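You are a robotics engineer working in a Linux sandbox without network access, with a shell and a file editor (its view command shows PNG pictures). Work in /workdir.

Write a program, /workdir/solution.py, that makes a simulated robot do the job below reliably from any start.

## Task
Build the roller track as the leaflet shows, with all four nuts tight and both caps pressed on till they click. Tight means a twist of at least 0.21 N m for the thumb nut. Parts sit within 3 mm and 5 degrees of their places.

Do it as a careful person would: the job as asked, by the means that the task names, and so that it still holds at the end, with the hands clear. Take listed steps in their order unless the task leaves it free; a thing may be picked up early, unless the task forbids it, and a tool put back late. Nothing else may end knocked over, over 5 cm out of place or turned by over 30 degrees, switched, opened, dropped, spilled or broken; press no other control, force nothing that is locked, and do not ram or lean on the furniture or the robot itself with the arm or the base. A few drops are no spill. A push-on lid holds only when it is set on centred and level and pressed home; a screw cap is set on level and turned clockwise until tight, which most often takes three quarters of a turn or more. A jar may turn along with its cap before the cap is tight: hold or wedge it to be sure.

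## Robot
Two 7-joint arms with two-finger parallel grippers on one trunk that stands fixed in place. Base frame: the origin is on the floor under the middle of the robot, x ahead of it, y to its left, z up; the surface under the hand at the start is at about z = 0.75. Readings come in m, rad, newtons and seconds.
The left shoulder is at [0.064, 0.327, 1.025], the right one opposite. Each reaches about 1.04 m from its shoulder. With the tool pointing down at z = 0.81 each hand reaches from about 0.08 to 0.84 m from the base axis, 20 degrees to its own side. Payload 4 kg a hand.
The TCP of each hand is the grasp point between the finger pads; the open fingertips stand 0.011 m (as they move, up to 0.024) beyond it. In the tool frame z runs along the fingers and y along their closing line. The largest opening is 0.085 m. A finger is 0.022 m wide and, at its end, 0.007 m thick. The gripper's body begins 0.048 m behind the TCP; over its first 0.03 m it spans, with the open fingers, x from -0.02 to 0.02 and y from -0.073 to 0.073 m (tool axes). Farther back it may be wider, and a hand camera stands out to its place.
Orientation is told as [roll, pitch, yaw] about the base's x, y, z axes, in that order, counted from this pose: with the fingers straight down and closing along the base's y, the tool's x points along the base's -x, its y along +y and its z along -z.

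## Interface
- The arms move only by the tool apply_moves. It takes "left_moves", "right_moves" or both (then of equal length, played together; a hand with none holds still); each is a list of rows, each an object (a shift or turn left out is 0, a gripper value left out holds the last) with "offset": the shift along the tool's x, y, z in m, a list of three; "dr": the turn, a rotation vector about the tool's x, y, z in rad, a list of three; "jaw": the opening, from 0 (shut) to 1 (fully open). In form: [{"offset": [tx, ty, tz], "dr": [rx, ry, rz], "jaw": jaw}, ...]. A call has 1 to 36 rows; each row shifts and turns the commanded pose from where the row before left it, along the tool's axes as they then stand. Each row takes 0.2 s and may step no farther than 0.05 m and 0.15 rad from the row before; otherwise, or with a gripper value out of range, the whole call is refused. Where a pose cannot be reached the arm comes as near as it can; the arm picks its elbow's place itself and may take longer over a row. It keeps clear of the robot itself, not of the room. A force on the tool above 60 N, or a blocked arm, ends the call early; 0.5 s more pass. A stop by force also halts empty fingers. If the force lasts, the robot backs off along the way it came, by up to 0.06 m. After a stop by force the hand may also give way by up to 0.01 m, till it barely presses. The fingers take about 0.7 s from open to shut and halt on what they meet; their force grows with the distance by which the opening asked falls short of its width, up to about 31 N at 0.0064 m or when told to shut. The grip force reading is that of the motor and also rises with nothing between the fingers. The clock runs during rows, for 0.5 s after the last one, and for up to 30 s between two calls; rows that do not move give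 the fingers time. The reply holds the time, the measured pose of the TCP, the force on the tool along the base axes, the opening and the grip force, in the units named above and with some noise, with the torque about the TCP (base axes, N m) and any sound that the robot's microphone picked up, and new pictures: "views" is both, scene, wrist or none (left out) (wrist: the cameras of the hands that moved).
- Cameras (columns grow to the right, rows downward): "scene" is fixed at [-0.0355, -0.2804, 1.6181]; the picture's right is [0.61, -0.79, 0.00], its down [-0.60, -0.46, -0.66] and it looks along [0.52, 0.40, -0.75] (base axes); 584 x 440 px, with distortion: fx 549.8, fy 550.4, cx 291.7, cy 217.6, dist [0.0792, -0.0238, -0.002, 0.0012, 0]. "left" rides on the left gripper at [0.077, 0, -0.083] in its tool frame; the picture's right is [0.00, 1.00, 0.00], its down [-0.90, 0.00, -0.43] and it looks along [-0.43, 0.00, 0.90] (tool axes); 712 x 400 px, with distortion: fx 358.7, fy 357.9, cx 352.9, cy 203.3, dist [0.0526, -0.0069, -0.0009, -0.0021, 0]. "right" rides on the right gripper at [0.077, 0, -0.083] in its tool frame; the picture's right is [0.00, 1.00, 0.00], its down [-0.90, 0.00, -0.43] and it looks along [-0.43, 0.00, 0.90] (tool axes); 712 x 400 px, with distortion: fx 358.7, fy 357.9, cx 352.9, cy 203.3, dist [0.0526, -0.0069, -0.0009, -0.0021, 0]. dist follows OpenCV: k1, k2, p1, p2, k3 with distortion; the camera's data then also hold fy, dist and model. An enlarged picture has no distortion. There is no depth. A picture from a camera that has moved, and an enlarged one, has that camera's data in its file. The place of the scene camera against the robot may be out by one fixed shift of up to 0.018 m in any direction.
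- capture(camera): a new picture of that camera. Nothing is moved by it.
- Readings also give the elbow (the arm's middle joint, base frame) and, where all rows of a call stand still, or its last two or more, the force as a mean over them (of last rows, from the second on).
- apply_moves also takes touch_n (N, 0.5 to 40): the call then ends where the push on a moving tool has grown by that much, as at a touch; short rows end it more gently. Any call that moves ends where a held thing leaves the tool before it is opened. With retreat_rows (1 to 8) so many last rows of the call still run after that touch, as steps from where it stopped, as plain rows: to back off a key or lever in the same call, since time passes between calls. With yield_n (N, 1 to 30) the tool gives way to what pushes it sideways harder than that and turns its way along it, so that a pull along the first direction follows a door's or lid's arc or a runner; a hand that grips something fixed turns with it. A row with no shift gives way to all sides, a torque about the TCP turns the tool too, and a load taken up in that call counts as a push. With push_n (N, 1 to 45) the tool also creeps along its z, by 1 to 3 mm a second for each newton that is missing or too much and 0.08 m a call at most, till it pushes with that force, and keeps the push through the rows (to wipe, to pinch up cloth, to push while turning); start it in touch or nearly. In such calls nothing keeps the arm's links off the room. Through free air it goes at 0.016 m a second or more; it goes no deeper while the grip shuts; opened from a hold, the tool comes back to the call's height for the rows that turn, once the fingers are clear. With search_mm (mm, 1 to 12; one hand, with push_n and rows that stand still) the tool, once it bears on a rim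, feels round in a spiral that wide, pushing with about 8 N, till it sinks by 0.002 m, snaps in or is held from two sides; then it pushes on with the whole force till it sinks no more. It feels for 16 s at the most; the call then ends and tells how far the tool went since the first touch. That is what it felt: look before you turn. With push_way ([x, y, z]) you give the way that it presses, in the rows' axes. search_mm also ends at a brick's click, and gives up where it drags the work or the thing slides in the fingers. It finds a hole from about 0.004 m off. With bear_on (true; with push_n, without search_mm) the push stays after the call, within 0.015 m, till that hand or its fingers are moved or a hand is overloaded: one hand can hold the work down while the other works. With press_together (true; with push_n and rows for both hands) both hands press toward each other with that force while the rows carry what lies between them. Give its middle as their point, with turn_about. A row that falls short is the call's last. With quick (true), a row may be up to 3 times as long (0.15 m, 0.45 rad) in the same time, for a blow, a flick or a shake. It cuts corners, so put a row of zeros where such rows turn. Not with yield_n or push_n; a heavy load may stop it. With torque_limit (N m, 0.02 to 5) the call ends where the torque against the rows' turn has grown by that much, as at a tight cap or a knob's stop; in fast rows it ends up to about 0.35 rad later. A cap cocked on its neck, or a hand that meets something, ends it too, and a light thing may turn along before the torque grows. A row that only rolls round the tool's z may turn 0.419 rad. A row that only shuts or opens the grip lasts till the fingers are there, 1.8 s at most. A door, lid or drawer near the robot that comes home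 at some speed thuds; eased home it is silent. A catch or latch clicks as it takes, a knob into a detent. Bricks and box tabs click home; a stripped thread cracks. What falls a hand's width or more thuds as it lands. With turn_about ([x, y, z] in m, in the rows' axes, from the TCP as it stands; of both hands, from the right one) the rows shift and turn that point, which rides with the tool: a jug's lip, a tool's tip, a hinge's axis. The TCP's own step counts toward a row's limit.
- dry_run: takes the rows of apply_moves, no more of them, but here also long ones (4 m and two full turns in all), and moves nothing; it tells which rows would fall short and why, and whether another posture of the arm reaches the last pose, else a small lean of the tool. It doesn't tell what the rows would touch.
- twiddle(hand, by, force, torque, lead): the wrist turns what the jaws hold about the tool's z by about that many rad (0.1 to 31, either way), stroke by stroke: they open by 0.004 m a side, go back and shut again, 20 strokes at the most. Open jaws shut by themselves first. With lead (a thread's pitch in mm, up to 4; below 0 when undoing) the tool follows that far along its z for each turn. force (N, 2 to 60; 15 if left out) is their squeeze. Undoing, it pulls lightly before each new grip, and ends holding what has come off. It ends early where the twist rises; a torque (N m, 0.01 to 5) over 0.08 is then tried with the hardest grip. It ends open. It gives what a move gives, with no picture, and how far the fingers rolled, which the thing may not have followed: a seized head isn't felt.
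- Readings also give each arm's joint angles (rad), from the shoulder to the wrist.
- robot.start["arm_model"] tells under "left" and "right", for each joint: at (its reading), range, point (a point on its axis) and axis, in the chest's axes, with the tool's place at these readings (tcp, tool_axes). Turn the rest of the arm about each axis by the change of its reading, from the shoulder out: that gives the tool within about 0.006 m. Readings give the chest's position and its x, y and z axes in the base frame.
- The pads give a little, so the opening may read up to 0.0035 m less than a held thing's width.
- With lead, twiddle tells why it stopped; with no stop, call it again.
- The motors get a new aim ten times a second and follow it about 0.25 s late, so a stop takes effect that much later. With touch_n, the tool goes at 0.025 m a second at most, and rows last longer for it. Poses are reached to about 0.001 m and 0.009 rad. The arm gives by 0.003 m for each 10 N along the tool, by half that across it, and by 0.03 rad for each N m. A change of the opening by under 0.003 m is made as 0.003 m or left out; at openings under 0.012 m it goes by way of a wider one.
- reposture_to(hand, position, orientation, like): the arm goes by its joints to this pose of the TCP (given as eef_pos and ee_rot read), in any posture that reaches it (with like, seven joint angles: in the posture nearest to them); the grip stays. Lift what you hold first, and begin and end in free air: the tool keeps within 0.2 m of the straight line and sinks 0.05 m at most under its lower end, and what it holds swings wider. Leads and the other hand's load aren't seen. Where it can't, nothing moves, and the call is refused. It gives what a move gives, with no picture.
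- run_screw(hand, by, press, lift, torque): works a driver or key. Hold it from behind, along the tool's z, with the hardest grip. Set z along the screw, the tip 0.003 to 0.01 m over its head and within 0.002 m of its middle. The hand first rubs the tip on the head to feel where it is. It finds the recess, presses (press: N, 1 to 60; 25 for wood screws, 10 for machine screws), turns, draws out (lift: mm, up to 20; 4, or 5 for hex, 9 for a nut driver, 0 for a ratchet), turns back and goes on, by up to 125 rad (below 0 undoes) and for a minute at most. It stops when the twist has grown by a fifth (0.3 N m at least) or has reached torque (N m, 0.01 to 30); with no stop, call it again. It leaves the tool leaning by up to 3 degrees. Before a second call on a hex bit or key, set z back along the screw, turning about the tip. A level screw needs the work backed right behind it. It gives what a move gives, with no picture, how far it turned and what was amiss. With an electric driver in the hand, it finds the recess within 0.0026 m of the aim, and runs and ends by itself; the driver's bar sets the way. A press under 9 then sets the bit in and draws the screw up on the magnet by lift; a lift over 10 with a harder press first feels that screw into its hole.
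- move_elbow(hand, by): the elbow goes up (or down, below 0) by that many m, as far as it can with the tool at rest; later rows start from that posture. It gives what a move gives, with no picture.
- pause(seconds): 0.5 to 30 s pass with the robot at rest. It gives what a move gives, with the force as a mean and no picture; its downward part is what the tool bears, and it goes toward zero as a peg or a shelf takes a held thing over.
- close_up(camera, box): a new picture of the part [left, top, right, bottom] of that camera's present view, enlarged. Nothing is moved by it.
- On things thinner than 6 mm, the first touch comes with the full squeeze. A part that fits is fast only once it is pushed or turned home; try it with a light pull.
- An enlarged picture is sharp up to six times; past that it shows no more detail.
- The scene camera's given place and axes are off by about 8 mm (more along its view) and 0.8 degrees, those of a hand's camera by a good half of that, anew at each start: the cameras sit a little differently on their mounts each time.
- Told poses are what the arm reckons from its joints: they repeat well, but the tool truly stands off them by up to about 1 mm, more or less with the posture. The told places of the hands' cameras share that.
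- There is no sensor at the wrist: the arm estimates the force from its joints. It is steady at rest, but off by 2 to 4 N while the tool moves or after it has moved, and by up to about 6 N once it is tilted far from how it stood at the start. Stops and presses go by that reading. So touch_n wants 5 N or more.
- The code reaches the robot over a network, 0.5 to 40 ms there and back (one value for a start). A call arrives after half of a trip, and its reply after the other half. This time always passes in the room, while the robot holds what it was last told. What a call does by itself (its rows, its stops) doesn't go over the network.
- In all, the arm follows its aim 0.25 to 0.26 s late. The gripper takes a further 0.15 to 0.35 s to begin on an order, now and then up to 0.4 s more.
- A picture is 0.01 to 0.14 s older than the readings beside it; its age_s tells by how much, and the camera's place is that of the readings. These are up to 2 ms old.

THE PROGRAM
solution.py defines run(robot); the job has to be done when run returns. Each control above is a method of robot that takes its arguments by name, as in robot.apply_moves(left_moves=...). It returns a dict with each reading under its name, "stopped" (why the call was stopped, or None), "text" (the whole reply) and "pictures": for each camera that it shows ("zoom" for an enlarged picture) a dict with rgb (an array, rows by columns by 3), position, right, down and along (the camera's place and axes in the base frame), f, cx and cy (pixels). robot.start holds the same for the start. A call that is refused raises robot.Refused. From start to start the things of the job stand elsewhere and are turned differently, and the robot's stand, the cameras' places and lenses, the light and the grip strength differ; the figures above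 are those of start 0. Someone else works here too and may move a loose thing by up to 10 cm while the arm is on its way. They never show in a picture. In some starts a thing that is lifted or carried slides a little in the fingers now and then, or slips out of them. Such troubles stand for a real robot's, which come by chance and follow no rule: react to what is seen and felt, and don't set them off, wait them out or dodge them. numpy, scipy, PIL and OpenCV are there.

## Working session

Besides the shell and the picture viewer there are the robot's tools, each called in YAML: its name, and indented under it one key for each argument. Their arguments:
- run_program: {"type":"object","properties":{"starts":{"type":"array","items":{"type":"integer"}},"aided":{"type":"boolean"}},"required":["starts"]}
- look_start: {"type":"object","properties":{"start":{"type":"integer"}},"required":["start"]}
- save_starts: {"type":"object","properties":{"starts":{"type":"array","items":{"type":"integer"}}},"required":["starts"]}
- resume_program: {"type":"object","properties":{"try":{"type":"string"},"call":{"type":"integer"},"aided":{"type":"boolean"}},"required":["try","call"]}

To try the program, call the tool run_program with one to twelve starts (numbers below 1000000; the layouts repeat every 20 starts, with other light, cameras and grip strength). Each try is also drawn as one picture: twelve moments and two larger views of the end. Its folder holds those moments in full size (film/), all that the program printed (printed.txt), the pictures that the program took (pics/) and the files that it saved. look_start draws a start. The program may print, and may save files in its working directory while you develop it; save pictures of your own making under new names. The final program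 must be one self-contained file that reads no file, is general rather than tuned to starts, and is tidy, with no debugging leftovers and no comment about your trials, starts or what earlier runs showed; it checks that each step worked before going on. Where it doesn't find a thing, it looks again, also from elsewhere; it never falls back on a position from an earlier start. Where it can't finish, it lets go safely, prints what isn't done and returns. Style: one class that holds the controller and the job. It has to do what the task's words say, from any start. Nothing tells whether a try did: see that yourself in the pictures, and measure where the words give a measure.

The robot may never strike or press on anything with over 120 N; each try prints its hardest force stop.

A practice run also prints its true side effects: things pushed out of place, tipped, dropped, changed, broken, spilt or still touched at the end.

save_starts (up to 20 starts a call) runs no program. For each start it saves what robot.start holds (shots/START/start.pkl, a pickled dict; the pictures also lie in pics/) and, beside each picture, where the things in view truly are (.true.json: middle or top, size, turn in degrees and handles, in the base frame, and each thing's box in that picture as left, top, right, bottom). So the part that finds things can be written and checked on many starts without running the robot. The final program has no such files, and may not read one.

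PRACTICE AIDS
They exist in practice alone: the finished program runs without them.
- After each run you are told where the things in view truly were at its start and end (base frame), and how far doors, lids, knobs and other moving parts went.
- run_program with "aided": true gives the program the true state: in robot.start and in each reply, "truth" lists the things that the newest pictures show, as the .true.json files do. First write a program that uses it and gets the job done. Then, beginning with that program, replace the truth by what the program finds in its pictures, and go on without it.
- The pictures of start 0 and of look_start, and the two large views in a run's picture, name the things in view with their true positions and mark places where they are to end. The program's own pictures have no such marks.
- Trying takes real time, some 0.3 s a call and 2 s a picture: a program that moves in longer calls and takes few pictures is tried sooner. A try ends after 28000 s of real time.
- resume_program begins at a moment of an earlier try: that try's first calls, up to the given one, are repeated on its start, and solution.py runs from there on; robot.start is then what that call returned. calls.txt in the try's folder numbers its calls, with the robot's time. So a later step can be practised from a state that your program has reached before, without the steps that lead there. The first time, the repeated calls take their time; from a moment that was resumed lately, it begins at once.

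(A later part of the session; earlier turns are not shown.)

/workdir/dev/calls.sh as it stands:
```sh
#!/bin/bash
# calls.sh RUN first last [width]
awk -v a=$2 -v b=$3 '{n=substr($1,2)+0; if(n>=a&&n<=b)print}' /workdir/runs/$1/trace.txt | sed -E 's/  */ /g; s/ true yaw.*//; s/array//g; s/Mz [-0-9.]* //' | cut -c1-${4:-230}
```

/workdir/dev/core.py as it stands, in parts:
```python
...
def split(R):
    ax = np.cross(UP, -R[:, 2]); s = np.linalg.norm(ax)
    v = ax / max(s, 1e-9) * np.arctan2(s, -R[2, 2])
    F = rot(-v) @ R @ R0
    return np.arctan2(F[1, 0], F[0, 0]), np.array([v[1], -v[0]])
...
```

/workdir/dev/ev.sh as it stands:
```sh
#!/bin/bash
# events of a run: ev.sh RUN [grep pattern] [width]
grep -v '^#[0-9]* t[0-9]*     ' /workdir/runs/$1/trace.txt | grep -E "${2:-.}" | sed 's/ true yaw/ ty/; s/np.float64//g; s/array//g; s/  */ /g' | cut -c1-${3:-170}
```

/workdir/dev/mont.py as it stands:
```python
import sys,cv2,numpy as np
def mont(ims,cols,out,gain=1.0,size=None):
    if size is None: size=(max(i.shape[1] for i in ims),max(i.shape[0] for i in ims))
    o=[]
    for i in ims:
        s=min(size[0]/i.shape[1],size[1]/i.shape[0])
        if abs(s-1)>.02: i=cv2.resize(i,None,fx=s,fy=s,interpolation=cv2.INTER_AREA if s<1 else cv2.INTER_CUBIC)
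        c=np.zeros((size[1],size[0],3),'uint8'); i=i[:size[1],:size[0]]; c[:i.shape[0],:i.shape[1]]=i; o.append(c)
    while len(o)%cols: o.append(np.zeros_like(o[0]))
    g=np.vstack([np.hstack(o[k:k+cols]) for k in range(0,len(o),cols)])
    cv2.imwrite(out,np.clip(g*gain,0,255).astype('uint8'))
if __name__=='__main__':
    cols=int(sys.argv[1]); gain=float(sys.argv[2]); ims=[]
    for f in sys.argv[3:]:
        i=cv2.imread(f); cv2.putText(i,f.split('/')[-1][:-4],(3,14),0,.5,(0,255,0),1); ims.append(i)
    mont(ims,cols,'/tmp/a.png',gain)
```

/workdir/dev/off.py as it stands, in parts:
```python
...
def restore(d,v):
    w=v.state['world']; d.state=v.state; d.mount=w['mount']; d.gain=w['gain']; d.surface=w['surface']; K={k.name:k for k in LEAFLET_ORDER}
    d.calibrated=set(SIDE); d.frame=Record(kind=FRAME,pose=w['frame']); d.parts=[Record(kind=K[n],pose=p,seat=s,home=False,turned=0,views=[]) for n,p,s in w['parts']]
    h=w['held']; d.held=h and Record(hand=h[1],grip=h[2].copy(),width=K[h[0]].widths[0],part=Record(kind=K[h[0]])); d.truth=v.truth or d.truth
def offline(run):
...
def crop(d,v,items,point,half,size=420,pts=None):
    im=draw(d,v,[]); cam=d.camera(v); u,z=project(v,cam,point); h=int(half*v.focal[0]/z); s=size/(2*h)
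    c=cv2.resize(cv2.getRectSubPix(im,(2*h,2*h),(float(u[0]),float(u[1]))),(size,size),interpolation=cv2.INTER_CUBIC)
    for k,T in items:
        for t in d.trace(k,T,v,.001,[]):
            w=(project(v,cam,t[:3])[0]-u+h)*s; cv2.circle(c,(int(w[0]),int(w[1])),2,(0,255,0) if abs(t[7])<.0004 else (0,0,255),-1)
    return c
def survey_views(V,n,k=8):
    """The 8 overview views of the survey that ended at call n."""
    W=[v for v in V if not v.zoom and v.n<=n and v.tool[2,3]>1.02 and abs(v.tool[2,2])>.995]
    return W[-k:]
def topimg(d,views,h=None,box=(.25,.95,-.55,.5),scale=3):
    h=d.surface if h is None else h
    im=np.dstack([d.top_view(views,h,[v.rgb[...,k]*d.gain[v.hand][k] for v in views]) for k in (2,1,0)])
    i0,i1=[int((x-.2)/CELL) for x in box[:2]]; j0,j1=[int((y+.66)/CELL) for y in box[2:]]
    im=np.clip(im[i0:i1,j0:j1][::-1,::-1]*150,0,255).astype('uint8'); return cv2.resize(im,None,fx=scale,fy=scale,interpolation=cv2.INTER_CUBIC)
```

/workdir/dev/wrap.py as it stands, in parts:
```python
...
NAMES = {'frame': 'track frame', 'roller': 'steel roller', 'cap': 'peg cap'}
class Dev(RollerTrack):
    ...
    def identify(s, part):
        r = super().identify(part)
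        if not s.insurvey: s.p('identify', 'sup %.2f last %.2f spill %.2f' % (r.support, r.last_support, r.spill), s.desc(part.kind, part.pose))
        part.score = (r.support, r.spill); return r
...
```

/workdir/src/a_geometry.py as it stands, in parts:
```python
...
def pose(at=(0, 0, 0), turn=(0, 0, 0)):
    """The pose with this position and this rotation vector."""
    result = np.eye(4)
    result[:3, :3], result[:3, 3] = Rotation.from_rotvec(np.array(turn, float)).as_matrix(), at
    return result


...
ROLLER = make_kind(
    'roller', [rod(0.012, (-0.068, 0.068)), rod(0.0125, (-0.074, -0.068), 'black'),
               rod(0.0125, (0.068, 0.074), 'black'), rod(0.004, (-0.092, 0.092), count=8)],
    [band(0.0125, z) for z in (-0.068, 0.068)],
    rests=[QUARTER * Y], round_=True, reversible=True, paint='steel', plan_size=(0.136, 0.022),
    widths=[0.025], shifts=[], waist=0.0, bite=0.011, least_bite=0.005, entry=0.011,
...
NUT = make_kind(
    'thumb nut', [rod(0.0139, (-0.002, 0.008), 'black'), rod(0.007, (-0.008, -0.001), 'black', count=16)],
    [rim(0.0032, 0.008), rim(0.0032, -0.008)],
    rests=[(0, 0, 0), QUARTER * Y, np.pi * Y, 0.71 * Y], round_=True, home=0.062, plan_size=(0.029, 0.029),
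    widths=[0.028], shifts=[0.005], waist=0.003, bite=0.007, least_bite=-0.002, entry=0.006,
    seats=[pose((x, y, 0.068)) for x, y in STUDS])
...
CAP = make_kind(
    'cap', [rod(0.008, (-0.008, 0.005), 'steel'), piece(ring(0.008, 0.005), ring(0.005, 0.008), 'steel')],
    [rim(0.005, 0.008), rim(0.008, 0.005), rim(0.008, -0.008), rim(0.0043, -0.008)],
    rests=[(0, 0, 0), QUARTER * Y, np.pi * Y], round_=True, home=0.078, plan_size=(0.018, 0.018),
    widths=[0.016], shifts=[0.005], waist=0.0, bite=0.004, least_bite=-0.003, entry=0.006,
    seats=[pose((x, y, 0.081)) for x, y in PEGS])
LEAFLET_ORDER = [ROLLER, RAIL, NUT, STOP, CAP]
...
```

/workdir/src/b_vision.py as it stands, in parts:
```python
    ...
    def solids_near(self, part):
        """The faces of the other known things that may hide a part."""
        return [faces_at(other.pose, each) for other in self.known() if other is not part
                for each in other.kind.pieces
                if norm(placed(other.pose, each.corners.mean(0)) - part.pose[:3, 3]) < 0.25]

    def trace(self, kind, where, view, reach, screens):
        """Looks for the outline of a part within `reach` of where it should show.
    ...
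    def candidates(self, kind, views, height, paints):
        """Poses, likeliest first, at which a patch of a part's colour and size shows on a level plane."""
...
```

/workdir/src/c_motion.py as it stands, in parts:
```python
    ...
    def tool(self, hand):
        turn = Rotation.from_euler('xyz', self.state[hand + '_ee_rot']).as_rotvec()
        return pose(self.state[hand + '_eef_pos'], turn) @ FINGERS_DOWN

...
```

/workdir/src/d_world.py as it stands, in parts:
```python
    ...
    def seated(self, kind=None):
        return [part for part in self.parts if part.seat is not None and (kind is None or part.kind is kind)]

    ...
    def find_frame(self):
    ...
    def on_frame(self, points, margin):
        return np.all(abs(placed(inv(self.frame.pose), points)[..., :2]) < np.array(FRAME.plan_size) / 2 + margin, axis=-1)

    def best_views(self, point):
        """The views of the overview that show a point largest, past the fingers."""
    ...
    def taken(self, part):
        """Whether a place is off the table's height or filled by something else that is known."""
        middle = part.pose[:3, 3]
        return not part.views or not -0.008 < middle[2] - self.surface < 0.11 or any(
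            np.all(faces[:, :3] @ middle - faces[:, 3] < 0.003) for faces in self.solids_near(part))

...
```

```bash
cd /workdir; for r in 44 46; do n=$(grep 'TROUBLE the fingers did not' runs/014_start$r/trace.txt | cut -d' ' -f1 | tr -d '#'); dev/calls.sh 014_start$r $((n-7)) $((n+1)) 210; echo; done; dev/calls.sh 014_start56 $(( $(grep TROUBLE runs/014_start56/trace.txt | cut -d' ' -f1 | tr -d '#') - 6)) $(grep TROUBLE runs/014_start56/trace.txt | cut -d' ' -f1 | tr -d '#') 240
```

```text
#327 t551 confirm True sup 0.87 [-0.3 -0.2 -0.8] thumb nut [ 0.5352 -0.1651 0.8241] z[-0. 0. 1.] x[0.992 0.13 ] err [-0.8 -0.1 -1.9]
#327 t551 plan thumb nut {} 0.2s ('right', 0.04, 'pick', ([137., 0., 0.]), 'place', ([-143., -0., 0.]), 'grip', ([ 0. , -0. , 19.5]), 0.011)
#327 t551 plan thumb nut {} 0.2s ('right', 0.04, 'pick', ([137., 0., 0.]), 'place', ([-143., -0., 0.]), 'grip', ([ 0. , -0. , 19.5]), 0.011)
#328 t554 apply r [ 0.496 -0.3533 0.9016] [ 0. -0. 2.39] F [-0.5, -0.1, -0.8] w 0.0576 q [ 0.1 0.5 0.2 1.8 -0.1 0.9 -0.6] 
#329 t555 apply r [ 0.497 -0.3519 0.8427] [0. 0. 2.39] F [0.0, -0.8, -1.1] w 0.0576 q [ 0.1 0.6 0.2 1.8 -0.1 0.8 -0.6] 
#330 t555 identify sup 0.85 last 0.86 spill 0.07 thumb nut [ 0.4964 -0.3521 0.7643] z[0. 0. 1.] x[-0.873 -0.488] err [-0.6 -0.1 -1.7]
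#330 t555 plan thumb nut {} 0.2s ('right', 0.03, 'pick', ([134., 0., 0.]), 'place', ([-143., -0., 0.]), 'grip', ([ 0. , -0. , 19.4]), 0.011)
#331 t557 apply r [ 0.4966 -0.3531 0.8439] [0. 0. 2.34] F [-1.4, 0.9, -0.3] w 0.0388 q [ 0.1 0.6 0.2 1.8 -0.1 0.8 -0.6] 
#332 t560 apply r [ 0.4964 -0.3518 0.8033] [0. 0. 2.34] F [-0.1, -1.0, -0.5] w 0.0388 q [ 0.1 0.6 0.2 1.9 -0.2 0.7 -0.6] 
#333 t561 apply r [ 0.4972 -0.3517 0.7835] [-0.01 -0. 2.34] F [0.3, -0.3, -0.5] w 0.0388 q [ 0. 0.7 0.2 1.9 -0.2 0.6 -0.6] 
#334 t562 apply r [ 0.4971 -0.3517 0.7835] [-0.01 -0. 2.34] F [0.3, -0.4, -0.4] w 0.0 q [ 0. 0.7 0.2 1.9 -0.2 0.6 -0.6] 
#334 t562 TROUBLE the fingers did not close on the thumb nut as they should
#335 t564 pause r [ 0.4971 -0.3517 0.7835] [-0.01 -0. 2.34] F [0.3, -0.4, -0.5] w 0.0 q [ 0. 0.7 0.2 1.9 -0.2 0.6 -0.6] 

#324 t523 confirm True sup 0.86 [-0.3 -0.5 -0.2] thumb nut [ 0.5301 -0.1072 0.8242] z[-0. -0. 1.] x[0.999 0.039] err [ 0.1 -0.2 -1.8]
#324 t523 plan thumb nut {} 0.2s ('right', 0.55, 'pick', ([-151., 5., -9.]), 'place', ([-133., 7., -7.]), 'grip', ([-0.5, 0. , 19.4]), 0.011)
#324 t523 plan thumb nut {} 0.2s ('right', 0.55, 'pick', ([-151., 5., -9.]), 'place', ([-133., 7., -7.]), 'grip', ([-0.5, 0. , 19.4]), 0.011)
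#325 t526 apply r [ 0.7875 -0.2649 0.9011] [ 0. 0.17 -2.63] F [-1.6, -1.7, -1.9] w 0.0577 q [-0. 1.1 -0.3 0.5 0.2 1.4 0.4] 
#326 t526 apply r [ 0.7888 -0.2648 0.8442] [ 0. 0.18 -2.63] F [-1.1, -0.9, 0.2] w 0.0577 q [-0. 1.1 -0.2 0.7 0.2 1.2 0.4] 
#327 t526 identify sup 0.91 last 0.88 spill 0.00 thumb nut [ 0.7901 -0.2637 0.7643] z[ 0. -0. 1.] x[ 0.579 -0.816] err [ 0.1 0.3 -1.7]
#327 t526 plan thumb nut {} 0.2s ('right', 0.51, 'pick', ([-145., 6., -8.]), 'place', ([-133., 7., -7.]), 'grip', ([-0.5, 0. , 19.4]), 0.011)
#328 t528 apply r [ 0.7877 -0.2649 0.8438] [ 0. 0.18 -2.52] F [-0.7, -0.5, -1.8] w 0.0387 q [-0. 1.1 -0.3 0.7 0.2 1.2 0.5] 
#329 t530 apply r [ 0.7874 -0.2648 0.8035] [ 0. 0.17 -2.53] F [-0.7, -1.6, -0.7] w 0.0387 q [-0. 1.2 -0.3 0.7 0.2 1.1 0.5] 
#330 t532 apply r [ 0.7882 -0.2651 0.7833] [ 0. 0.18 -2.52] F [0.4, -0.4, -0.9] w 0.0384 q [-0. 1.2 -0.3 0.7 0.2 1.1 0.5] 
#331 t534 apply r [ 0.7883 -0.2653 0.7838] [ 0. 0.18 -2.52] F [0.8, 0.1, -0.5] w 0.0 q [-0. 1.2 -0.3 0.7 0.2 1.1 0.5] 
#331 t534 TROUBLE the fingers did not close on the thumb nut as they should
#332 t535 pause r [ 0.7883 -0.2653 0.7838] [ 0. 0.18 -2.52] F [0.8, 0.1, -0.5] w 0.0 q [-0. 1.2 -0.3 0.7 0.2 1.1 0.5] 

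#163 t251 confirm True sup 0.85 [-0.1 0.6 0.6] roller [0.6141 0.1335 0.792 ] z[ 1. -0. -0.01] x[-0.005 0. ] err [0.1 0.5 0. ]
#163 t251 plan guide rail {} 0.1s ('left', 0.18, 'pick', ([90., 0., -0.]), 'place', ([90., 0., -0.]), 'grip', ([-0. , 0. , 19.4]), 0.011)
#163 t251 plan guide rail {} 0.1s ('left', 0.18, 'pick', ([90., 0., -0.]), 'place', ([90., 0., -0.]), 'grip', ([-0. , 0. , 19.4]), 0.011)
#164 t254 apply l [ 0.4748 -0.0024 0.9029] [ 0. -0. 1.57] F [-0.5, -0.2, -0.4] w 0.0489 q [ 0.3 0.8 -0.7 1.4 0.5 1.2 0.5] 
#165 t255 apply l [ 0.4742 -0.0027 0.8435] [0. 0. 1.57] F [-0.5, 1.2, 0.1] w 0.0489 q [ 0.3 0.8 -0.6 1.5 0.5 1. 0.5] 
#166 t255 identify sup 0.94 last 0.95 spill 0.00 guide rail [ 0.4742 -0.0019 0.7654] z[-0. 0. 1.] x[0.001 1. ] err [0.2 0.1 0.4]
#166 t255 plan guide rail {} 0.1s ('left', 0.06, 'pick', ([90., -0., -0.]), 'place', ([90., 0., -0.]), 'grip', ([-0. , -0. , 19.4]), 0.011)
#167 t257 apply l [ 0.4749 -0.0008 0.8452] [0. 0. 1.57] F [-1.3, -0.2, 0.6] w 0.0297 q [ 0.3 0.8 -0.6 1.5 0.5 1. 0.5] 
#168 t259 apply l [ 0.4741 -0.0018 0.8042] [-0.01 0. 1.57] F [-1.8, 0.4, 0.4] w 0.0297 q [ 0.3 0.9 -0.6 1.5 0.6 0.9 0.5] 
#169 t261 apply l [ 0.4743 -0.0029 0.7954] [-0.01 0. 1.56] F [-1.2, 0.3, 2.4] w 0.0297 q [ 0.3 0.9 -0.6 1.5 0.6 0.9 0.4] stopped in row 4 (left hand): the force on the tool changed by as much as was asked; the commanded pose now lies on the
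#169 t261 TROUBLE the fingers met something above the guide rail
```

```bash
cd /workdir; for r in 45 46 48 54; do echo == $r; grep -v '^#[0-9]* t[0-9]*     ' runs/014_start$r/trace.txt | grep -B3 -E 'TROUBLE (the roller is not|the thumb nut is not in|there is no way|the guide rail does not|.*None)' | sed 's/ true yaw/ ty/; s/np.float64//g; s/array//g; s/  */ /g' | cut -c1-200; done; echo == 58;  dev/ev.sh 014_start58 'cap|TROUBLE' 210 | tail -14
```

```text
== 45
#73 t126 plan roller {} 0.1s ('left', 0.2, 'pick', ([-90., 0., -0.]), 'place', ([180., -0., 0.]), 'grip', ([ 0. , 0. , 12.6]), 0.011)
#73 t126 plan roller {} 0.1s ('left', 0.2, 'pick', ([-90., 0., -0.]), 'place', ([180., -0., 0.]), 'grip', ([ 0. , 0. , 12.6]), 0.011)
#76 t131 identify sup 0.72 last 0.41 spill 0.02 roller [0.6956 0.378 0.7727] z[-0. 1. 0.] x[-0. 0.] err [ 0.6 -0. -1.3] ty 0.0 tilt 90
#76 t131 TROUBLE the roller is not where it was
--
#179 t282 plan roller {} 0.1s ('left', 0.17, 'pick', ([-90., 0., 0.]), 'place', ([180., -0., 0.]), 'grip', ([ 0. , 0. , 12.6]), 0.011)
#179 t282 plan roller {} 0.1s ('left', 0.17, 'pick', ([-90., 0., 0.]), 'place', ([180., -0., 0.]), 'grip', ([ 0. , 0. , 12.6]), 0.011)
#182 t287 identify sup 0.73 last 0.45 spill 0.01 roller [0.4791 0.3792 0.7731] z[-0. 1. -0.] x[ 0. -0.] err [ 0.1 0.2 -0.9] ty 0.0 tilt 90
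#182 t287 TROUBLE the roller is not where it was
--
#370 t602 track sup 0.84 [ 0.4 0.2 -0. ] yaw 12.6 err [ 0.6 0.5 -0.4] ty -89.0 tilt 0
#376 t625 track sup 0.84 [-0.1 0.1 0. ] yaw 12.7 err [ 0.5 0.6 -0.4] ty -89.0 tilt 0
#377 t625 confirm False sup 0.43 [ 0. -0.3 0.9] thumb nut [ 0.4896 -0.0078 0.826 ] z[-0. 0. 1.] x[1. 0.013] err [0.6 0.2 0. ] ty -156.0 tilt 0
#377 t625 TROUBLE the thumb nut is not in its seat
== 46
#218 t314 survey frame [ 0.6633 -0.0202 0.7564] z[0. 0. 1.] x[1. 0.026] err [ 0.3 0.8 -1.1] ty -88.0 tilt 0 [('rolle', []), ('guide', [0.94]), ('thumb', [0.96, 0.94, 0.91, 0.81]), ('end s', [0.97]), (
#218 t314 plan guide rail {} 0.2s None
#218 t314 plan guide rail {} 0.3s None
#218 t314 TROUBLE there is no way to grip the guide rail as it lies
== 48
#182 t294 track sup 0.00 [0. 0. 0.] yaw -3.5 err [-0. -1.3 -3.5] ty -90.0 tilt 0
#186 t314 inhand sup [0.7 0.87 0.87 0.87 0.87 0.87 0.87] [ 0.2 -0.1 -2.5] [ -2. -126. 2.] guide rail [0.4254 0.0378 0.837 ] z[ 0. -0.13 -0.99] x[0.006 0.992] err [ 1.4 49.8 -10. ] ty -90.0 tilt 8
#187 t314 track sup 0.00 [0. 0. 0.] yaw -3.5 err [-0. -1.3 -3.5] ty -90.0 tilt 0
#189 t334 TROUBLE the guide rail does not go into its seat
== 54
#366 t638 plan thumb nut {} 0.2s ('right', 4.83, 'pick', ([-30., 25., 43.]), 'place', ([ -0., -0., -40.]), 'grip', ([ 1.8, -0. , 18.8]), 0.011)
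#374 t654 inhand sup [0.5 0.41 0.52 0.5 0.58 0.5 0.26] [ 2.1 1. -4.4] [ 3. -108. -1.] thumb nut [0.6403 0.2419 0.845 ] z[-0.11 0.01 0.99] x[ 0.994 -0.009] err [-3.7 0.9 0. ] ty -20.0 tilt 0
#375 t654 track sup 0.43 [0. 0. 0.] yaw -1.1 err [ 0.4 0.8 -0.9] ty -90.0 tilt 0
#378 t674 TROUBLE the right hand did not get where it was going (None)
== 58
#1177 t2598 plan cap {'final': False} 1.1s None
#1177 t2598 plan cap {'final': False} 1.1s None
#1177 t2598 plan cap {'final': False} 0.9s None
#1177 t2598 TROUBLE there is no way to grip the cap as it lies
#1206 t2642 review True sup 0.85 [ 0.1 0. -2. ] cap [ 0.531 -0.0785 0.8362] z[0. 0. 1.] x[1. 0.024] err [ 1. -0.5 0.2] ty -40.0 tilt 0
#1206 t2642 survey frame [0.5723 0.0755 0.7573] z[0. 0. 1.] x[1. 0.024] err [ 0.3 -0.5 -0.2] ty -89.0 tilt 0 [('rolle', []), ('guide', []), ('thumb', []), ('end s', []), ('cap', [0.76])]
#1206 t2642 plan cap {} 0.2s None
#1206 t2642 plan cap {} 0.2s None
#1206 t2642 plan cap {'final': False} 0.2s None
#1206 t2642 plan cap {'final': False} 0.2s None
#1206 t2642 plan cap {'final': False} 0.2s None
#1206 t2642 plan cap {'final': False} 0.2s ('left', 1.47, 'pick', ([172., 15., -2.]), 'place', ([-180., -0., 0.]), 'grip', ([-0. , 0. , 23.8]), 0.011)
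#1209 t2674 identify sup 0.46 last 0.41 spill 0.20 cap [0.7153 0.5726 0.769 ] z[ 0.99 0.12 -0. ] x[-0. -0.] err [-29.7 641.6 11. ] ty 144.0 tilt 0
#1209 t2674 TROUBLE the cap is not where it was
```

```bash
cd /workdir; dev/calls.sh 014_start48 166 190 235 | grep -v ' plan '; echo; dev/calls.sh 014_start54 330 380 235 | grep -vE 'review|pause|repos' | tail -22
```

```text
#166 t262 apply r [0.3698 0.0292 0.8994] [ 0. 0. -1.57] F [0.5, 1.2, 0.9] w 0.0488 q [ 0.4 0.7 -0.8 1.6 0.5 1.1 0.3] 
#167 t263 apply r [0.3695 0.0299 0.8389] [-0. -0.01 -1.57] F [1.3, 1.5, 0.9] w 0.0488 q [ 0.4 0.8 -0.7 1.7 0.6 0.9 0.2] 
#168 t263 identify sup 0.87 last 0.92 spill 0.00 guide rail [0.3701 0.0297 0.7613] z[-0. -0. 1.] x[0.003 1. ] err [ 0.1 -0.3 -3.7]
#169 t265 apply r [0.3707 0.0293 0.8413] [-0. 0. -1.57] F [0.3, 1.2, 0.4] w 0.0299 q [ 0.4 0.7 -0.7 1.7 0.6 0.9 0.2] 
#170 t267 apply r [0.3702 0.0293 0.8001] [ 0. 0. -1.57] F [0.9, 1.2, 1.1] w 0.0299 q [ 0.5 0.8 -0.6 1.7 0.6 0.8 0.2] 
#171 t269 apply r [0.3704 0.0297 0.7816] [ 0. 0. -1.57] F [1.1, 1.5, 2.1] w 0.0299 q [ 0.5 0.8 -0.6 1.7 0.6 0.8 0.2] 
#172 t270 apply r [0.3703 0.0298 0.782 ] [ 0. 0. -1.57] F [0.4, 1.4, 3.0] w 0.0191 q [ 0.5 0.8 -0.6 1.7 0.6 0.8 0.2] 
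#173 t271 apply r [0.3698 0.0296 0.8016] [ 0. 0. -1.57] F [2.1, 0.6, 0.6] w 0.0191 q [ 0.5 0.8 -0.7 1.7 0.6 0.8 0.2] 
#174 t273 apply r [0.4254 0.039 0.8985] [ 0. -0. -1.58] F [-0.3, 0.6, 0.8] w 0.0191 q [ 0.4 0.7 -0.7 1.4 0.5 1.1 0.4] 
#175 t274 apply r [0.4246 0.0394 0.8591] [-0. -0. -1.57] F [-0.1, 1.9, 1.4] w 0.0191 q [ 0.4 0.8 -0.7 1.5 0.6 1.1 0.3] 
#176 t274 inhand sup [0.85 0.85 0.85 0.85 0.85 0.85 0.85] [-0. 0.6 -0.9] [1. 1. 3.] guide rail [0.4252 0.0393 0.8393] z[-0. -0. -1.] x[0.001 1. ] err [ 1.2 51.3 -3.7]
#177 t274 track sup 0.47 [0. 0. 0.] yaw -3.5 err [-0. -1.3 -3.5]
#178 t276 apply r [0.4246 0.0387 0.8342] [ 0. -0. -1.58] F [0.3, 0.9, 0.8] w 0.0189 q [ 0.4 0.8 -0.7 1.5 0.6 1. 0.3] stopped in row 9 (right hand): the force on the tool changed by as much as was asked; the commanded pose now lies on t
#179 t293 apply r [0.423 0.0364 0.8332] [ 0.01 0.01 -1.56] F [2.0, -0.2, 10.2] w 0.0191 q [ 0.4 0.8 -0.7 1.6 0.6 1. 0.3] the right tool went since the first touch: [-0.0017, -0.0028, -0.0007]
#180 t294 apply r [0.4231 0.039 0.8535] [-0.01 -0.01 -1.57] F [1.7, 0.4, -0.1] w 0.0191 q [ 0.4 0.8 -0.7 1.5 0.5 1.1 0.3] 
#181 t294 inhand sup [0.7 0.87 0.87 0.87 0.87 0.87 0.87] [ 0. -0.2 0.2] [ 0. -118. -1.] guide rail [0.4233 0.0388 0.8335] z[-0.01 -0.13 -0.99] x[0.002 0.992] err [ 1.3 50.8 -12.5]
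#182 t294 track sup 0.00 [0. 0. 0.] yaw -3.5 err [-0. -1.3 -3.5]
#183 t296 apply r [0.4249 0.0357 0.8328] [ 0.01 0.11 -1.57] F [-0.4, 2.6, 3.0] w 0.0189 q [ 0.3 0.8 -0.7 1.6 0.6 0.8 0.4] stopped in row 8 (right hand): the force on the tool changed by as much as was asked; the commanded pose now lies
#184 t314 apply r [0.422 0.0367 0.8321] [ 0. 0.12 -1.58] F [-0.2, -0.7, 8.6] w 0.0191 q [ 0.3 0.8 -0.7 1.6 0.5 0.8 0.4] the right tool went since the first touch: [-0.0026, 0.0008, -0.0007]
#185 t314 apply r [0.425 0.0356 0.8544] [ 0. 0.11 -1.57] F [0.8, 0.1, 1.1] w 0.0191 q [ 0.3 0.8 -0.7 1.6 0.5 0.9 0.4] 
#186 t314 inhand sup [0.7 0.87 0.87 0.87 0.87 0.87 0.87] [ 0.2 -0.1 -2.5] [ -2. -126. 2.] guide rail [0.4254 0.0378 0.837 ] z[ 0. -0.13 -0.99] x[0.006 0.992] err [ 1.4 49.8 -10. ]
#187 t314 track sup 0.00 [0. 0. 0.] yaw -3.5 err [-0. -1.3 -3.5]
#188 t317 apply r [0.4247 0.0357 0.8311] [ 0. 0.24 -1.57] F [-0.3, 0.9, 2.3] w 0.0189 q [ 0.2 0.8 -0.7 1.7 0.5 0.7 0.4] stopped in row 9 (right hand): the force on the tool changed by as much as was asked; the commanded pose now lies o
#189 t334 apply r [0.425 0.0377 0.8303] [ 0. 0.25 -1.58] F [1.6, 1.6, 7.9] w 0.0189 q [ 0.2 0.8 -0.7 1.7 0.5 0.6 0.4] the right tool went since the first touch: [0.0003, 0.0021, -0.0008]
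#189 t334 TROUBLE the guide rail does not go into its seat
#190 t335 pause r [0.425 0.0377 0.8303] [ 0. 0.25 -1.58] F [1.5, 1.3, 8.0] w 0.0189 q [ 0.2 0.8 -0.7 1.7 0.5 0.6 0.4] 

#360 t627 apply l [ 0.4306 -0.1025 0.8595] [ 0. -0.7 -0.52] F [0.6, -1.0, -0.5] w 0.0604 q [ 0.6 0.7 -0.6 2. 1.9 0.7 1. ] 
#361 t627 identify sup 0.87 last 0.87 spill 0.00 thumb nut [ 0.4455 -0.1115 0.7712] z[ 0.87 -0.49 -0. ] x[-0. 0.] err [-0.5 1.5 0.2]
#361 t627 plan thumb nut {} 0.2s ('right', 5.04, 'pick', ([-30., 25., 43.]), 'place', ([ -0., -0., -40.]), 'grip', ([ 1.8, 0. , 18.9]), 0.011)
#362 t629 apply l [ 0.4313 -0.1021 0.972 ] [ 0. -0.7 -0.52] F [1.3, -1.8, 0.3] w 0.0604 q [ 0.6 0.5 -0.7 1.9 1.3 0.6 1.6] 
#364 t637 apply r [ 0.4586 -0.1204 0.9028] [ 0. 0.87 -0.52] F [-0.2, 1.2, -2.0] w 0.0584 q [-0.2 1.2 -0.9 1.1 0.1 1.6 2.1] 
#365 t638 apply r [ 0.4588 -0.119 0.8411] [ 0. 0.87 -0.52] F [0.0, 0.4, -0.9] w 0.0584 q [-0.2 1.2 -0.9 1.2 0.2 1.6 2.1] 
#366 t638 identify sup 0.85 last 0.65 spill 0.00 thumb nut [ 0.4454 -0.1115 0.7712] z[ 0.87 -0.5 -0. ] x[-0. 0.] err [-0.6 1.5 0.2]
#366 t638 plan thumb nut {} 0.2s ('right', 4.83, 'pick', ([-30., 25., 43.]), 'place', ([ -0., -0., -40.]), 'grip', ([ 1.8, -0. , 18.8]), 0.011)
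#367 t641 apply r [ 0.4592 -0.119 0.8417] [ 0. 0.87 -0.52] F [-0.4, 0.1, -1.1] w 0.0392 q [-0.2 1.2 -0.9 1.2 0.2 1.6 2.1] 
#368 t644 apply r [ 0.4592 -0.1185 0.8023] [ 0. 0.87 -0.52] F [-0.8, 0.1, -0.6] w 0.0392 q [-0.2 1.3 -0.9 1.2 0.2 1.5 2.1] 
#369 t645 apply r [ 0.4598 -0.1193 0.7814] [ 0. 0.87 -0.52] F [-0.2, 0.3, -0.3] w 0.0392 q [-0.2 1.3 -0.9 1.2 0.2 1.5 2.2] 
#370 t646 apply r [ 0.46 -0.1193 0.7818] [ 0. 0.87 -0.52] F [0.3, 1.0, 0.8] w 0.028 q [-0.2 1.3 -0.9 1.2 0.2 1.5 2.2] 
#371 t647 apply r [ 0.4592 -0.1194 0.8012] [ 0. 0.87 -0.52] F [1.2, 0.5, -1.1] w 0.028 q [-0.2 1.3 -0.9 1.2 0.2 1.5 2.1] 
#372 t652 apply r [0.635 0.2403 0.9016] [ 0. -0.7 0. ] F [0.0, -0.9, 0.7] w 0.028 q [ 0.9 1.1 -0.4 0.7 1.1 1.1 1.8] 
#373 t654 apply r [0.6342 0.241 0.8596] [-0. -0.7 -0.01] F [-1.0, -1.5, 1.3] w 0.028 q [ 0.9 1.2 -0.4 0.7 1.1 1.1 1.7] 
#374 t654 inhand sup [0.5 0.41 0.52 0.5 0.58 0.5 0.26] [ 2.1 1. -4.4] [ 3. -108. -1.] thumb nut [0.6403 0.2419 0.845 ] z[-0.11 0.01 0.99] x[ 0.994 -0.009] err [-3.7 0.9 0. ]
#375 t654 track sup 0.43 [0. 0. 0.] yaw -1.1 err [ 0.4 0.8 -0.9]
#376 t656 apply r [0.6418 0.2399 0.8476] [ 0.01 -0.59 0. ] F [-1.1, -1.7, 1.0] w 0.028 q [ 0.8 1.2 -0.4 0.6 1. 1.1 1.9] stopped in row 7 (right hand): the force on the tool changed by as much as was asked; the commanded pose now lies o
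#377 t673 apply r [0.6398 0.2411 0.8477] [-0. -0.61 -0.02] F [1.0, -9.1, 10.2] w 0.028 q [ 0.9 1.3 -0.4 0.5 1. 1.1 1.9] the right tool went since the first touch: [-0.002, 0.0009, 0.0]
#378 t674 apply r [0.6349 0.2457 0.8487] [ 0. -0.58 0.02] F [0.2, -1.2, 2.1] w 0.028 q [ 0.9 1.2 -0.4 0.6 0.9 1.1 1.9] 
#378 t674 TROUBLE the right hand did not get where it was going (None)
#380 t679 apply r [ 0.4572 -0.1199 0.9003] [ 0.01 0.99 -0.51] F [0.0, 1.1, -1.5] w 0.028 q [-0.2 1.2 -0.9 1.1 0. 1.7 2.1] 
```

```bash
cd /workdir; dev/ev.sh 014_start46 'survey|rail|TROUB' 250 | sed -n '1,22p' | cut -c1-215; dev/ev.sh 014_start58 'cap ' 230 | sed -n '1,100p' | grep -vE 'survey' | tail -22 | head -14;  dev/ev.sh 014_start58 'survey' 400 | sed 's/.*end s/end s/' | tr '\n' ' '
```

```text
#55 t88 survey frame [ 0.7108 -0.025 0.7564] z[0. 0. 1.] x[ 1. -0.001] err [ 0.8 0. -1.1] ty -90.0 tilt 0 [('rolle', [0.79, 0.78, 0.78, 0.77, 0.76, 0.74]), ('guide', [0.96, 0.94]), ('thumb', [0.96, 0.92, 0.9, 0.82])
#163 t246 plan guide rail {} 0.1s ('left', 0.19, 'pick', ([90., 0., -0.]), 'place', ([90., 0., -0.]), 'grip', ([-0. , 0. , 19.4]), 0.011)
#163 t246 plan guide rail {} 0.1s ('left', 0.19, 'pick', ([90., 0., -0.]), 'place', ([90., 0., -0.]), 'grip', ([-0. , 0. , 19.4]), 0.011)
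#166 t251 identify sup 0.96 last 0.95 spill 0.00 guide rail [ 0.5708 -0.0199 0.7642] z[ 0. -0. 1.] x[0. 1.] err [ 0.8 0.1 -0.8] ty -90.0 tilt 0
#166 t251 plan guide rail {} 0.1s ('left', 0.06, 'pick', ([90., 0., 0.]), 'place', ([90., 0., -0.]), 'grip', ([-0. , -0. , 19.4]), 0.011)
#174 t262 inhand sup [0.89 0.89 0.89 0.89 0.89 0.89 0.89] [ 0. -0.5 0.1] [-1. 1. 1.] guide rail [ 0.6266 -0.0094 0.8413] z[-0. -0. -1.] x[-0.002 -1. ] err [ 0.6 -0.4 -0.7] ty -90.0 tilt 0
#181 t268 confirm True sup 0.90 [ 0.4 0.1 -0.1] guide rail [ 0.6267 -0.0099 0.8033] z[ 0. -0. 1.] x[-0.002 1. ] err [ 0.7 0.1 -1.7] ty -90.0 tilt 0
#181 t268 plan guide rail {} 0.1s ('left', 0.06, 'pick', ([90., 0., -0.]), 'place', ([90., 0., -0.]), 'grip', ([ 0. , 0. , 19.4]), 0.011)
#218 t314 review True sup 0.84 [-0.1 0.5 0.1] guide rail [ 0.5779 -0.0069 0.8034] z[ 0. -0. 1.] x[-0.027 1. ] err [ 0.9 0.1 -1.6] ty -88.0 tilt 0
#218 t314 survey frame [ 0.6633 -0.0202 0.7564] z[0. 0. 1.] x[1. 0.026] err [ 0.3 0.8 -1.1] ty -88.0 tilt 0 [('rolle', []), ('guide', [0.94]), ('thumb', [0.96, 0.94, 0.91, 0.81]), ('end s', [0.97]), ('cap', [0.84, 0
#218 t314 plan guide rail {} 0.2s None
#218 t314 plan guide rail {} 0.3s None
#218 t314 TROUBLE there is no way to grip the guide rail as it lies
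#248 t373 review True sup 0.83 [-0.5 0.2 -0.1] guide rail [ 0.5775 -0.0071 0.8032] z[0.01 0. 1. ] x[-0.025 1. ] err [ 0.5 -0.1 -1.8] ty -88.0 tilt 0
#248 t373 survey frame [ 0.6634 -0.0201 0.7564] z[0. 0. 1.] x[1. 0.026] err [ 0.4 0.9 -1.1] ty -88.0 tilt 0 [('rolle', []), ('guide', [0.93]), ('thumb', [0.94, 0.93, 0.9, 0.84]), ('end s', [0.95]), ('cap', [0.81, 0.
#248 t373 plan guide rail {} 0.1s ('left', 2.71, 'pick', ([ 90., -30., -0.]), 'place', ([ 91., -30., -1.]), 'grip', ([-4. , -0. , 26.4]), 0.011)
#248 t373 plan guide rail {} 0.1s ('left', 2.71, 'pick', ([ 90., -30., -0.]), 'place', ([ 91., -30., -1.]), 'grip', ([-4. , -0. , 26.4]), 0.011)
#251 t395 identify sup 0.94 last 0.94 spill 0.00 guide rail [ 0.5169 -0.0194 0.7652] z[-0. -0. 1.] x[-0. 1.] err [-0.1 0.6 0.2] ty -90.0 tilt 0
#251 t395 plan guide rail {} 0.1s ('left', 2.63, 'pick', ([ 90., -30., -0.]), 'place', ([ 91., -30., -1.]), 'grip', ([-3.7, -0. , 25.8]), 0.011)
#259 t406 inhand sup [0.88 0.9 0.9 0.9 0.9 0.9 0.9 ] [-0. -0.3 0.3] [ 3. -1. -1.] guide rail [ 0.7485 -0.0024 0.8403] z[ 0. -0. -1.] x[ 0.032 -0.999] err [ 0.5 0.6 -0.7] ty -88.0 tilt 1
#266 t413 confirm True sup 0.90 [-0.1 -1.2 0.1] guide rail [ 0.7479 -0.0041 0.8035] z[ 0. -0. 1.] x[-0.022 1. ] err [-0.1 -1.1 -1.5] ty -89.0 tilt 0
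#266 t413 plan guide rail {} 0.1s ('left', 0.1, 'pick', ([91., 0., 0.]), 'place', ([91., 0., 0.]), 'grip', ([-0. , -0. , 19.4]), 0.011)
#1161 t2574 identify sup 0.80 last 0.89 spill 0.00 cap [ 0.4122 -0.339 0.7582] z[0. 0. 1.] x[-0.646 -0.764] err [ 0.2 -1. 0.2] ty -97.0 tilt 0
#1161 t2574 plan cap {} 0.2s ('right', 0.02, 'pick', ([155., 0., 0.]), 'place', ([-149., -0., 0.]), 'grip', ([-0., -0., 20.]), 0.011)
#1169 t2585 inhand sup [0.8 0.83 0.83 0.83 0.52 0.51 0.3 ] [-0.4 0.4 -0.1] [-1. 4. -0.] cap [ 0.5302 -0.08 0.8567] z[-0. 0. 1.] x[-0.852 -0.524] err [ 0.2 -0. 0.7] ty -40.0 tilt 1
#1177 t2598 confirm True sup 0.90 [ 0.5 0.1 -0.7] cap [ 0.5312 -0.0784 0.8376] z[-0. 0. 1.] x[1. 0.024] err [ 1.2 -0.4 1.6] ty -40.0 tilt 0
#1177 t2598 plan cap {} 1.2s None
#1177 t2598 plan cap {} 1.1s None
#1177 t2598 plan cap {'final': False} 1.6s None
#1177 t2598 plan cap {'final': False} 1.6s None
#1177 t2598 plan cap {'final': False} 1.3s None
#1177 t2598 plan cap {'final': False} 1.1s None
#1177 t2598 plan cap {'final': False} 1.1s None
#1177 t2598 plan cap {'final': False} 0.9s None
#1177 t2598 TROUBLE there is no way to grip the cap as it lies
#1206 t2642 review True sup 0.85 [ 0.1 0. -2. ] cap [ 0.531 -0.0785 0.8362] z[0. 0. 1.] x[1. 0.024] err [ 1. -0.5 0.2] ty -40.0 tilt 0
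end s', [0.96]), ('cap', [0.8, 0.73])] end s', [0.95]), ('cap', [0.78])] end s', [0.95]), ('cap', [0.8])] end s', [0.96]), ('cap', [0.81, 0.75])] end s', [0.96]), ('cap', [0.8])] end s', [0.95]), ('cap', [0.79, 0.76])] end s', [0.97]), ('cap', [0.8, 0.73])] end s', [0.96]), ('cap', [0.79])] end s', [0.95]), ('cap', [0.8, 0.78])] end s', [0.96]), ('cap', [0.81])] end s', [0.96]), ('cap', [0.79])] end s', [0.95]), ('cap', [0.79])] end s', [0.96]), ('cap', [0.79, 0.74])] end s', [0.96]), ('cap', [0.79])] end s', [0.94]), ('cap', [0.81, 0.57])] end s', []), ('cap', [0.76])] 
```

```bash
cd /workdir; cat > /tmp/x3.py <<'E'
exec(open('/workdir/dev/off.py').read())
import itertools
def load(run,lo,hi):
    global entries
    e0=entries; entries=lambda r:(e for e in e0(r) if lo<=e['n']<=hi)
    try: return offline(run)
    finally: entries=e0
E
cat >> dev/off.py <<'E'
def load(run,*ranges):
    global entries
    e0=entries; entries=lambda r:(e for e in e0(r) if any(lo<=e['n']<=hi for lo,hi in ranges))
    try: return offline(run)
    finally: entries=e0
E
cat > /tmp/x3.py <<'E'
exec(open('/workdir/dev/off.py').read())
d,V=load('014_start58',(1170,1210)); v=[v for v in V if v.n==1177][0]; restore(d,v)
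for p in d.parts:
    if p.seat is None: print(p.kind.name,p.pose[:3,3],p.pose[:3,2])
W=survey_views(V,1206,12); restore(d,W[-1]); d.overview=W
im=topimg(d,W,box=(.3,.95,-.5,.66),scale=2.6); c=np.array([.745,-.069,.758])
B=d.best_views(c); cs=[crop(d,b,[],c,.05,250) for b in B]
cv2.imwrite('/tmp/a.png',np.vstack([im[:,:1000],np.hstack((cs+[0*cs[0]]*4)[:4])]))
print(d.candidates(CAP,W,d.surface+.008,['steel'])[0][:3,3],[g[:2,3].round(3).tolist() for g in d.candidates(CAP,W,d.surface+.008,['steel'])])
E
python3 /tmp/x3.py 2>&1 | cut -c1-330
```

```text
cap [0.6375 0.1251 0.7662] [0. 0. 1.]
[0.716  0.576  0.7653] [[0.716, 0.576], [0.656, 0.567], [0.743, -0.069], [0.692, 0.573], [0.674, 0.57], [0.53, -0.078], [0.281, -0.66], [0.641, 0.066], [0.245, 0.099], [0.53, 0.177], [0.557, 0.177], [0.599, 0.12], [0.533, 0.12], [0.812, -0.66]]
```

View /tmp/a.png

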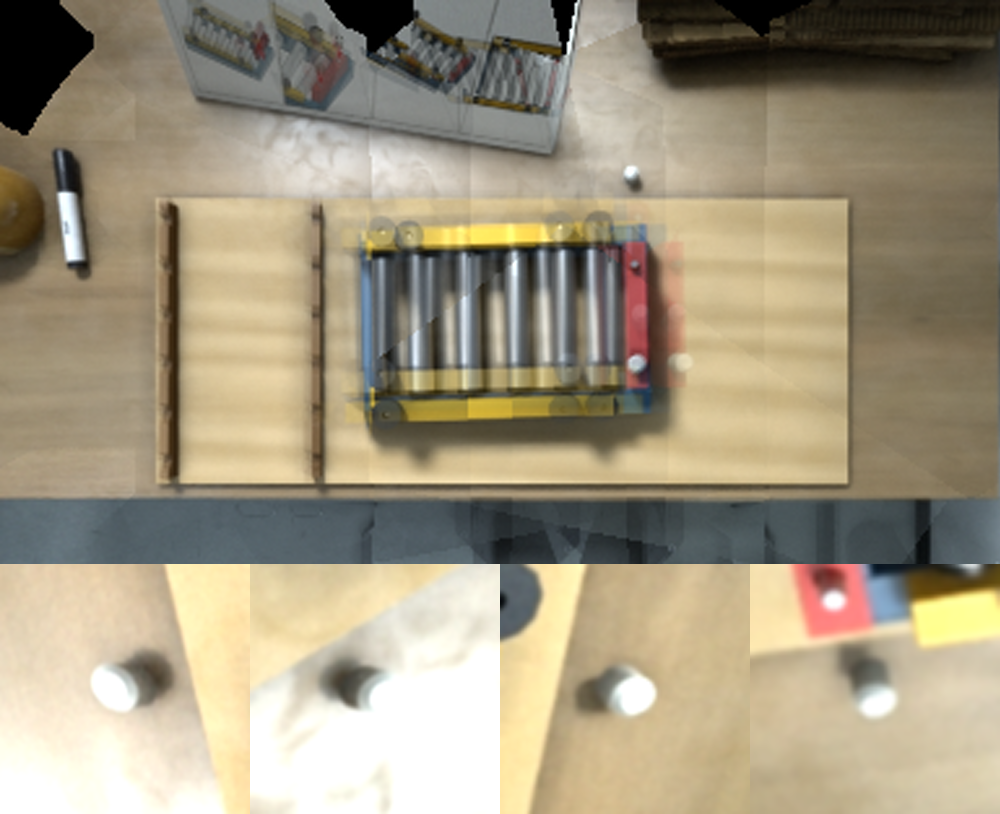

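```bash
cd /workdir; cat > /tmp/x4.py <<'E'
import re,glob,numpy as np,collections
D=collections.defaultdict(list)
for f in sorted(glob.glob('/workdir/runs/01[24]_*/trace.txt')):
    for l in open(f):
        m=re.match(r'#(\d+) t\d+ identify sup (\S+) last (\S+) spill (\S+) ([a-z ]+) \[.*err \[(.*?)\]',l)
        if m:
            e=np.linalg.norm(np.array(m[6].split(),float)); D[m[5]].append((float(m[3]),float(m[2]),float(m[4]),round(e),f.split('/')[-2][-2:],m[1]))
for k,v in D.items():
    v.sort(); print(k,len(v),'median',v[len(v)//2][:3]); print('  ',' '.join(str(x).replace(' ','').replace("'",'') for x in v[:9]))
E
python3 /tmp/x4.py
cat > /tmp/x5.py <<'E'
exec(open('/workdir/dev/off.py').read())
out=[]
for run in sorted(os.listdir('/workdir/runs')):
    if not run.startswith('014'): continue
    ns=[int(l.split()[0][1:]) for l in open(f'/workdir/runs/{run}/trace.txt') if ' survey frame' in l]
    if len(ns)>5: ns=ns[:4]+ns[-3:]
    for i,n in enumerate(ns):
        d,V=load(run,(n-(55 if i==0 else 34),n)); d.insurvey=True
        W=[v for v in V if not v.zoom and abs(v.tool[2,3]-1.04)<.003 and abs(v.tool[2,2])>.999]
        W=sum(([v for v in W if v.hand==h][:6] if i==0 else [v for v in W if v.hand==h][-6:] for h in ('right','left')),[])
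        nxt=load(run,(n+1,n+45))[1]; restore(d,nxt[0] if i==0 else W[-1]); del nxt,V
        d.overview=W; d.find_frame(); d.parts=[p for p in d.parts if p.seat is not None]
        T={}
        for w in W:
            for t in w.truth or []: T[t['name'],tuple(np.round(t['centre'],2))]=t
        for kind in LEAFLET_ORDER:
            if kind not in (NUT,CAP,ROLLER): continue
            for lift in (0,.045) if len(kind.seats)>len(d.seated(kind)) else ():
                for g in d.candidates(kind,W,d.surface+kind.rests[0][2,3]+lift,[kind.paint]):
                    part=Record(kind=kind,pose=g,seat=None,views=d.best_views(g[:3,3]))
                    if d.taken(part) or (lift and not d.on_frame(g[:3,3],.02)): continue
                    fit=d.identify(part)
                    if d.taken(part): continue
                    per=[]
                    for v in part.views:
                        t=d.trace(kind,fit.pose,v,.001,d.solids_near(part)); h=np.exp(-.5*(np.nan_to_num(t[:,7],nan=1)/(.0004+t[:,6]))**2)
                        per.append((h.sum(),t[:,8].sum(),len(t)))
                    e=min([norm(np.array(t['centre'])-part.pose[:3,3]) for t in T.values() if t['name']==NAMES.get(kind.name,kind.name)],default=1)
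                    out.append((run,n,kind.name,part.pose[:3,3]-d.frame.pose[:3,3],e,fit.support,fit.spill,np.array(per)))
        print(run,n,len(W),len(out),flush=True)
pickle.dump(out,open('/tmp/cands.pkl','wb'))
E
nohup python3 /tmp/x5.py > /tmp/x5.out 2>&1 &
```

```text
roller 150 median (0.84, 0.76, 0.04)
   (0.41,0.72,0.02,1,45,76) (0.45,0.73,0.01,1,45,182) (0.62,0.52,0.04,3,51,150) (0.63,0.59,0.02,5,48,150) (0.63,0.71,0.0,1,45,216) (0.64,0.58,0.01,3,22,135) (0.65,0.78,0.01,1,45,164) (0.66,0.78,0.01,2,45,146) (0.67,0.69,0.01,3,22,67)
guide rail 51 median (0.92, 0.94, 0.0)
   (0.77,0.86,0.0,2,22,152) (0.81,0.85,0.0,1,24,160) (0.85,0.89,0.0,4,47,184) (0.86,0.83,0.01,3,47,166) (0.87,0.85,0.0,4,22,197) (0.87,0.9,0.01,1,44,254) (0.89,0.86,0.06,1,32,152) (0.89,0.91,0.0,1,44,238) (0.9,0.9,0.01,1,21,152)
thumb nut 108 median (0.86, 0.95, 0.0)
   (0.0,0.23,0.0,542,27,242) (0.25,0.41,0.18,437,50,260) (0.42,0.63,0.11,7,25,296) (0.65,0.85,0.0,2,54,366) (0.66,0.81,0.0,1,54,417) (0.76,0.83,0.0,1,48,396) (0.76,0.84,0.04,3,32,188) (0.76,0.89,0.0,2,58,995) (0.76,0.89,0.01,2,21,206)
end stop 23 median (0.95, 0.84, 0.0)
   (0.76,0.87,0.0,7,48,477) (0.89,0.83,0.0,3,47,342) (0.9,0.95,0.0,3,57,349) (0.91,0.81,0.0,3,47,345) (0.92,0.68,0.0,1,50,372) (0.93,0.75,0.0,2,22,397) (0.94,0.88,0.0,2,26,576) (0.94,0.9,0.0,2,51,343) (0.94,0.92,0.0,1,23,375)
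cap 50 median (0.87, 0.83, 0.0)
   (0.41,0.46,0.2,642,58,1209) (0.61,0.56,0.14,639,23,475) (0.67,0.62,0.14,674,57,390) (0.72,0.63,0.0,2,23,409) (0.72,0.8,0.0,1,39,398) (0.79,0.78,0.0,2,23,415) (0.81,0.72,0.0,2,32,336) (0.81,0.75,0.0,2,35,391) (0.84,0.61,0.0,2,39,434)
```

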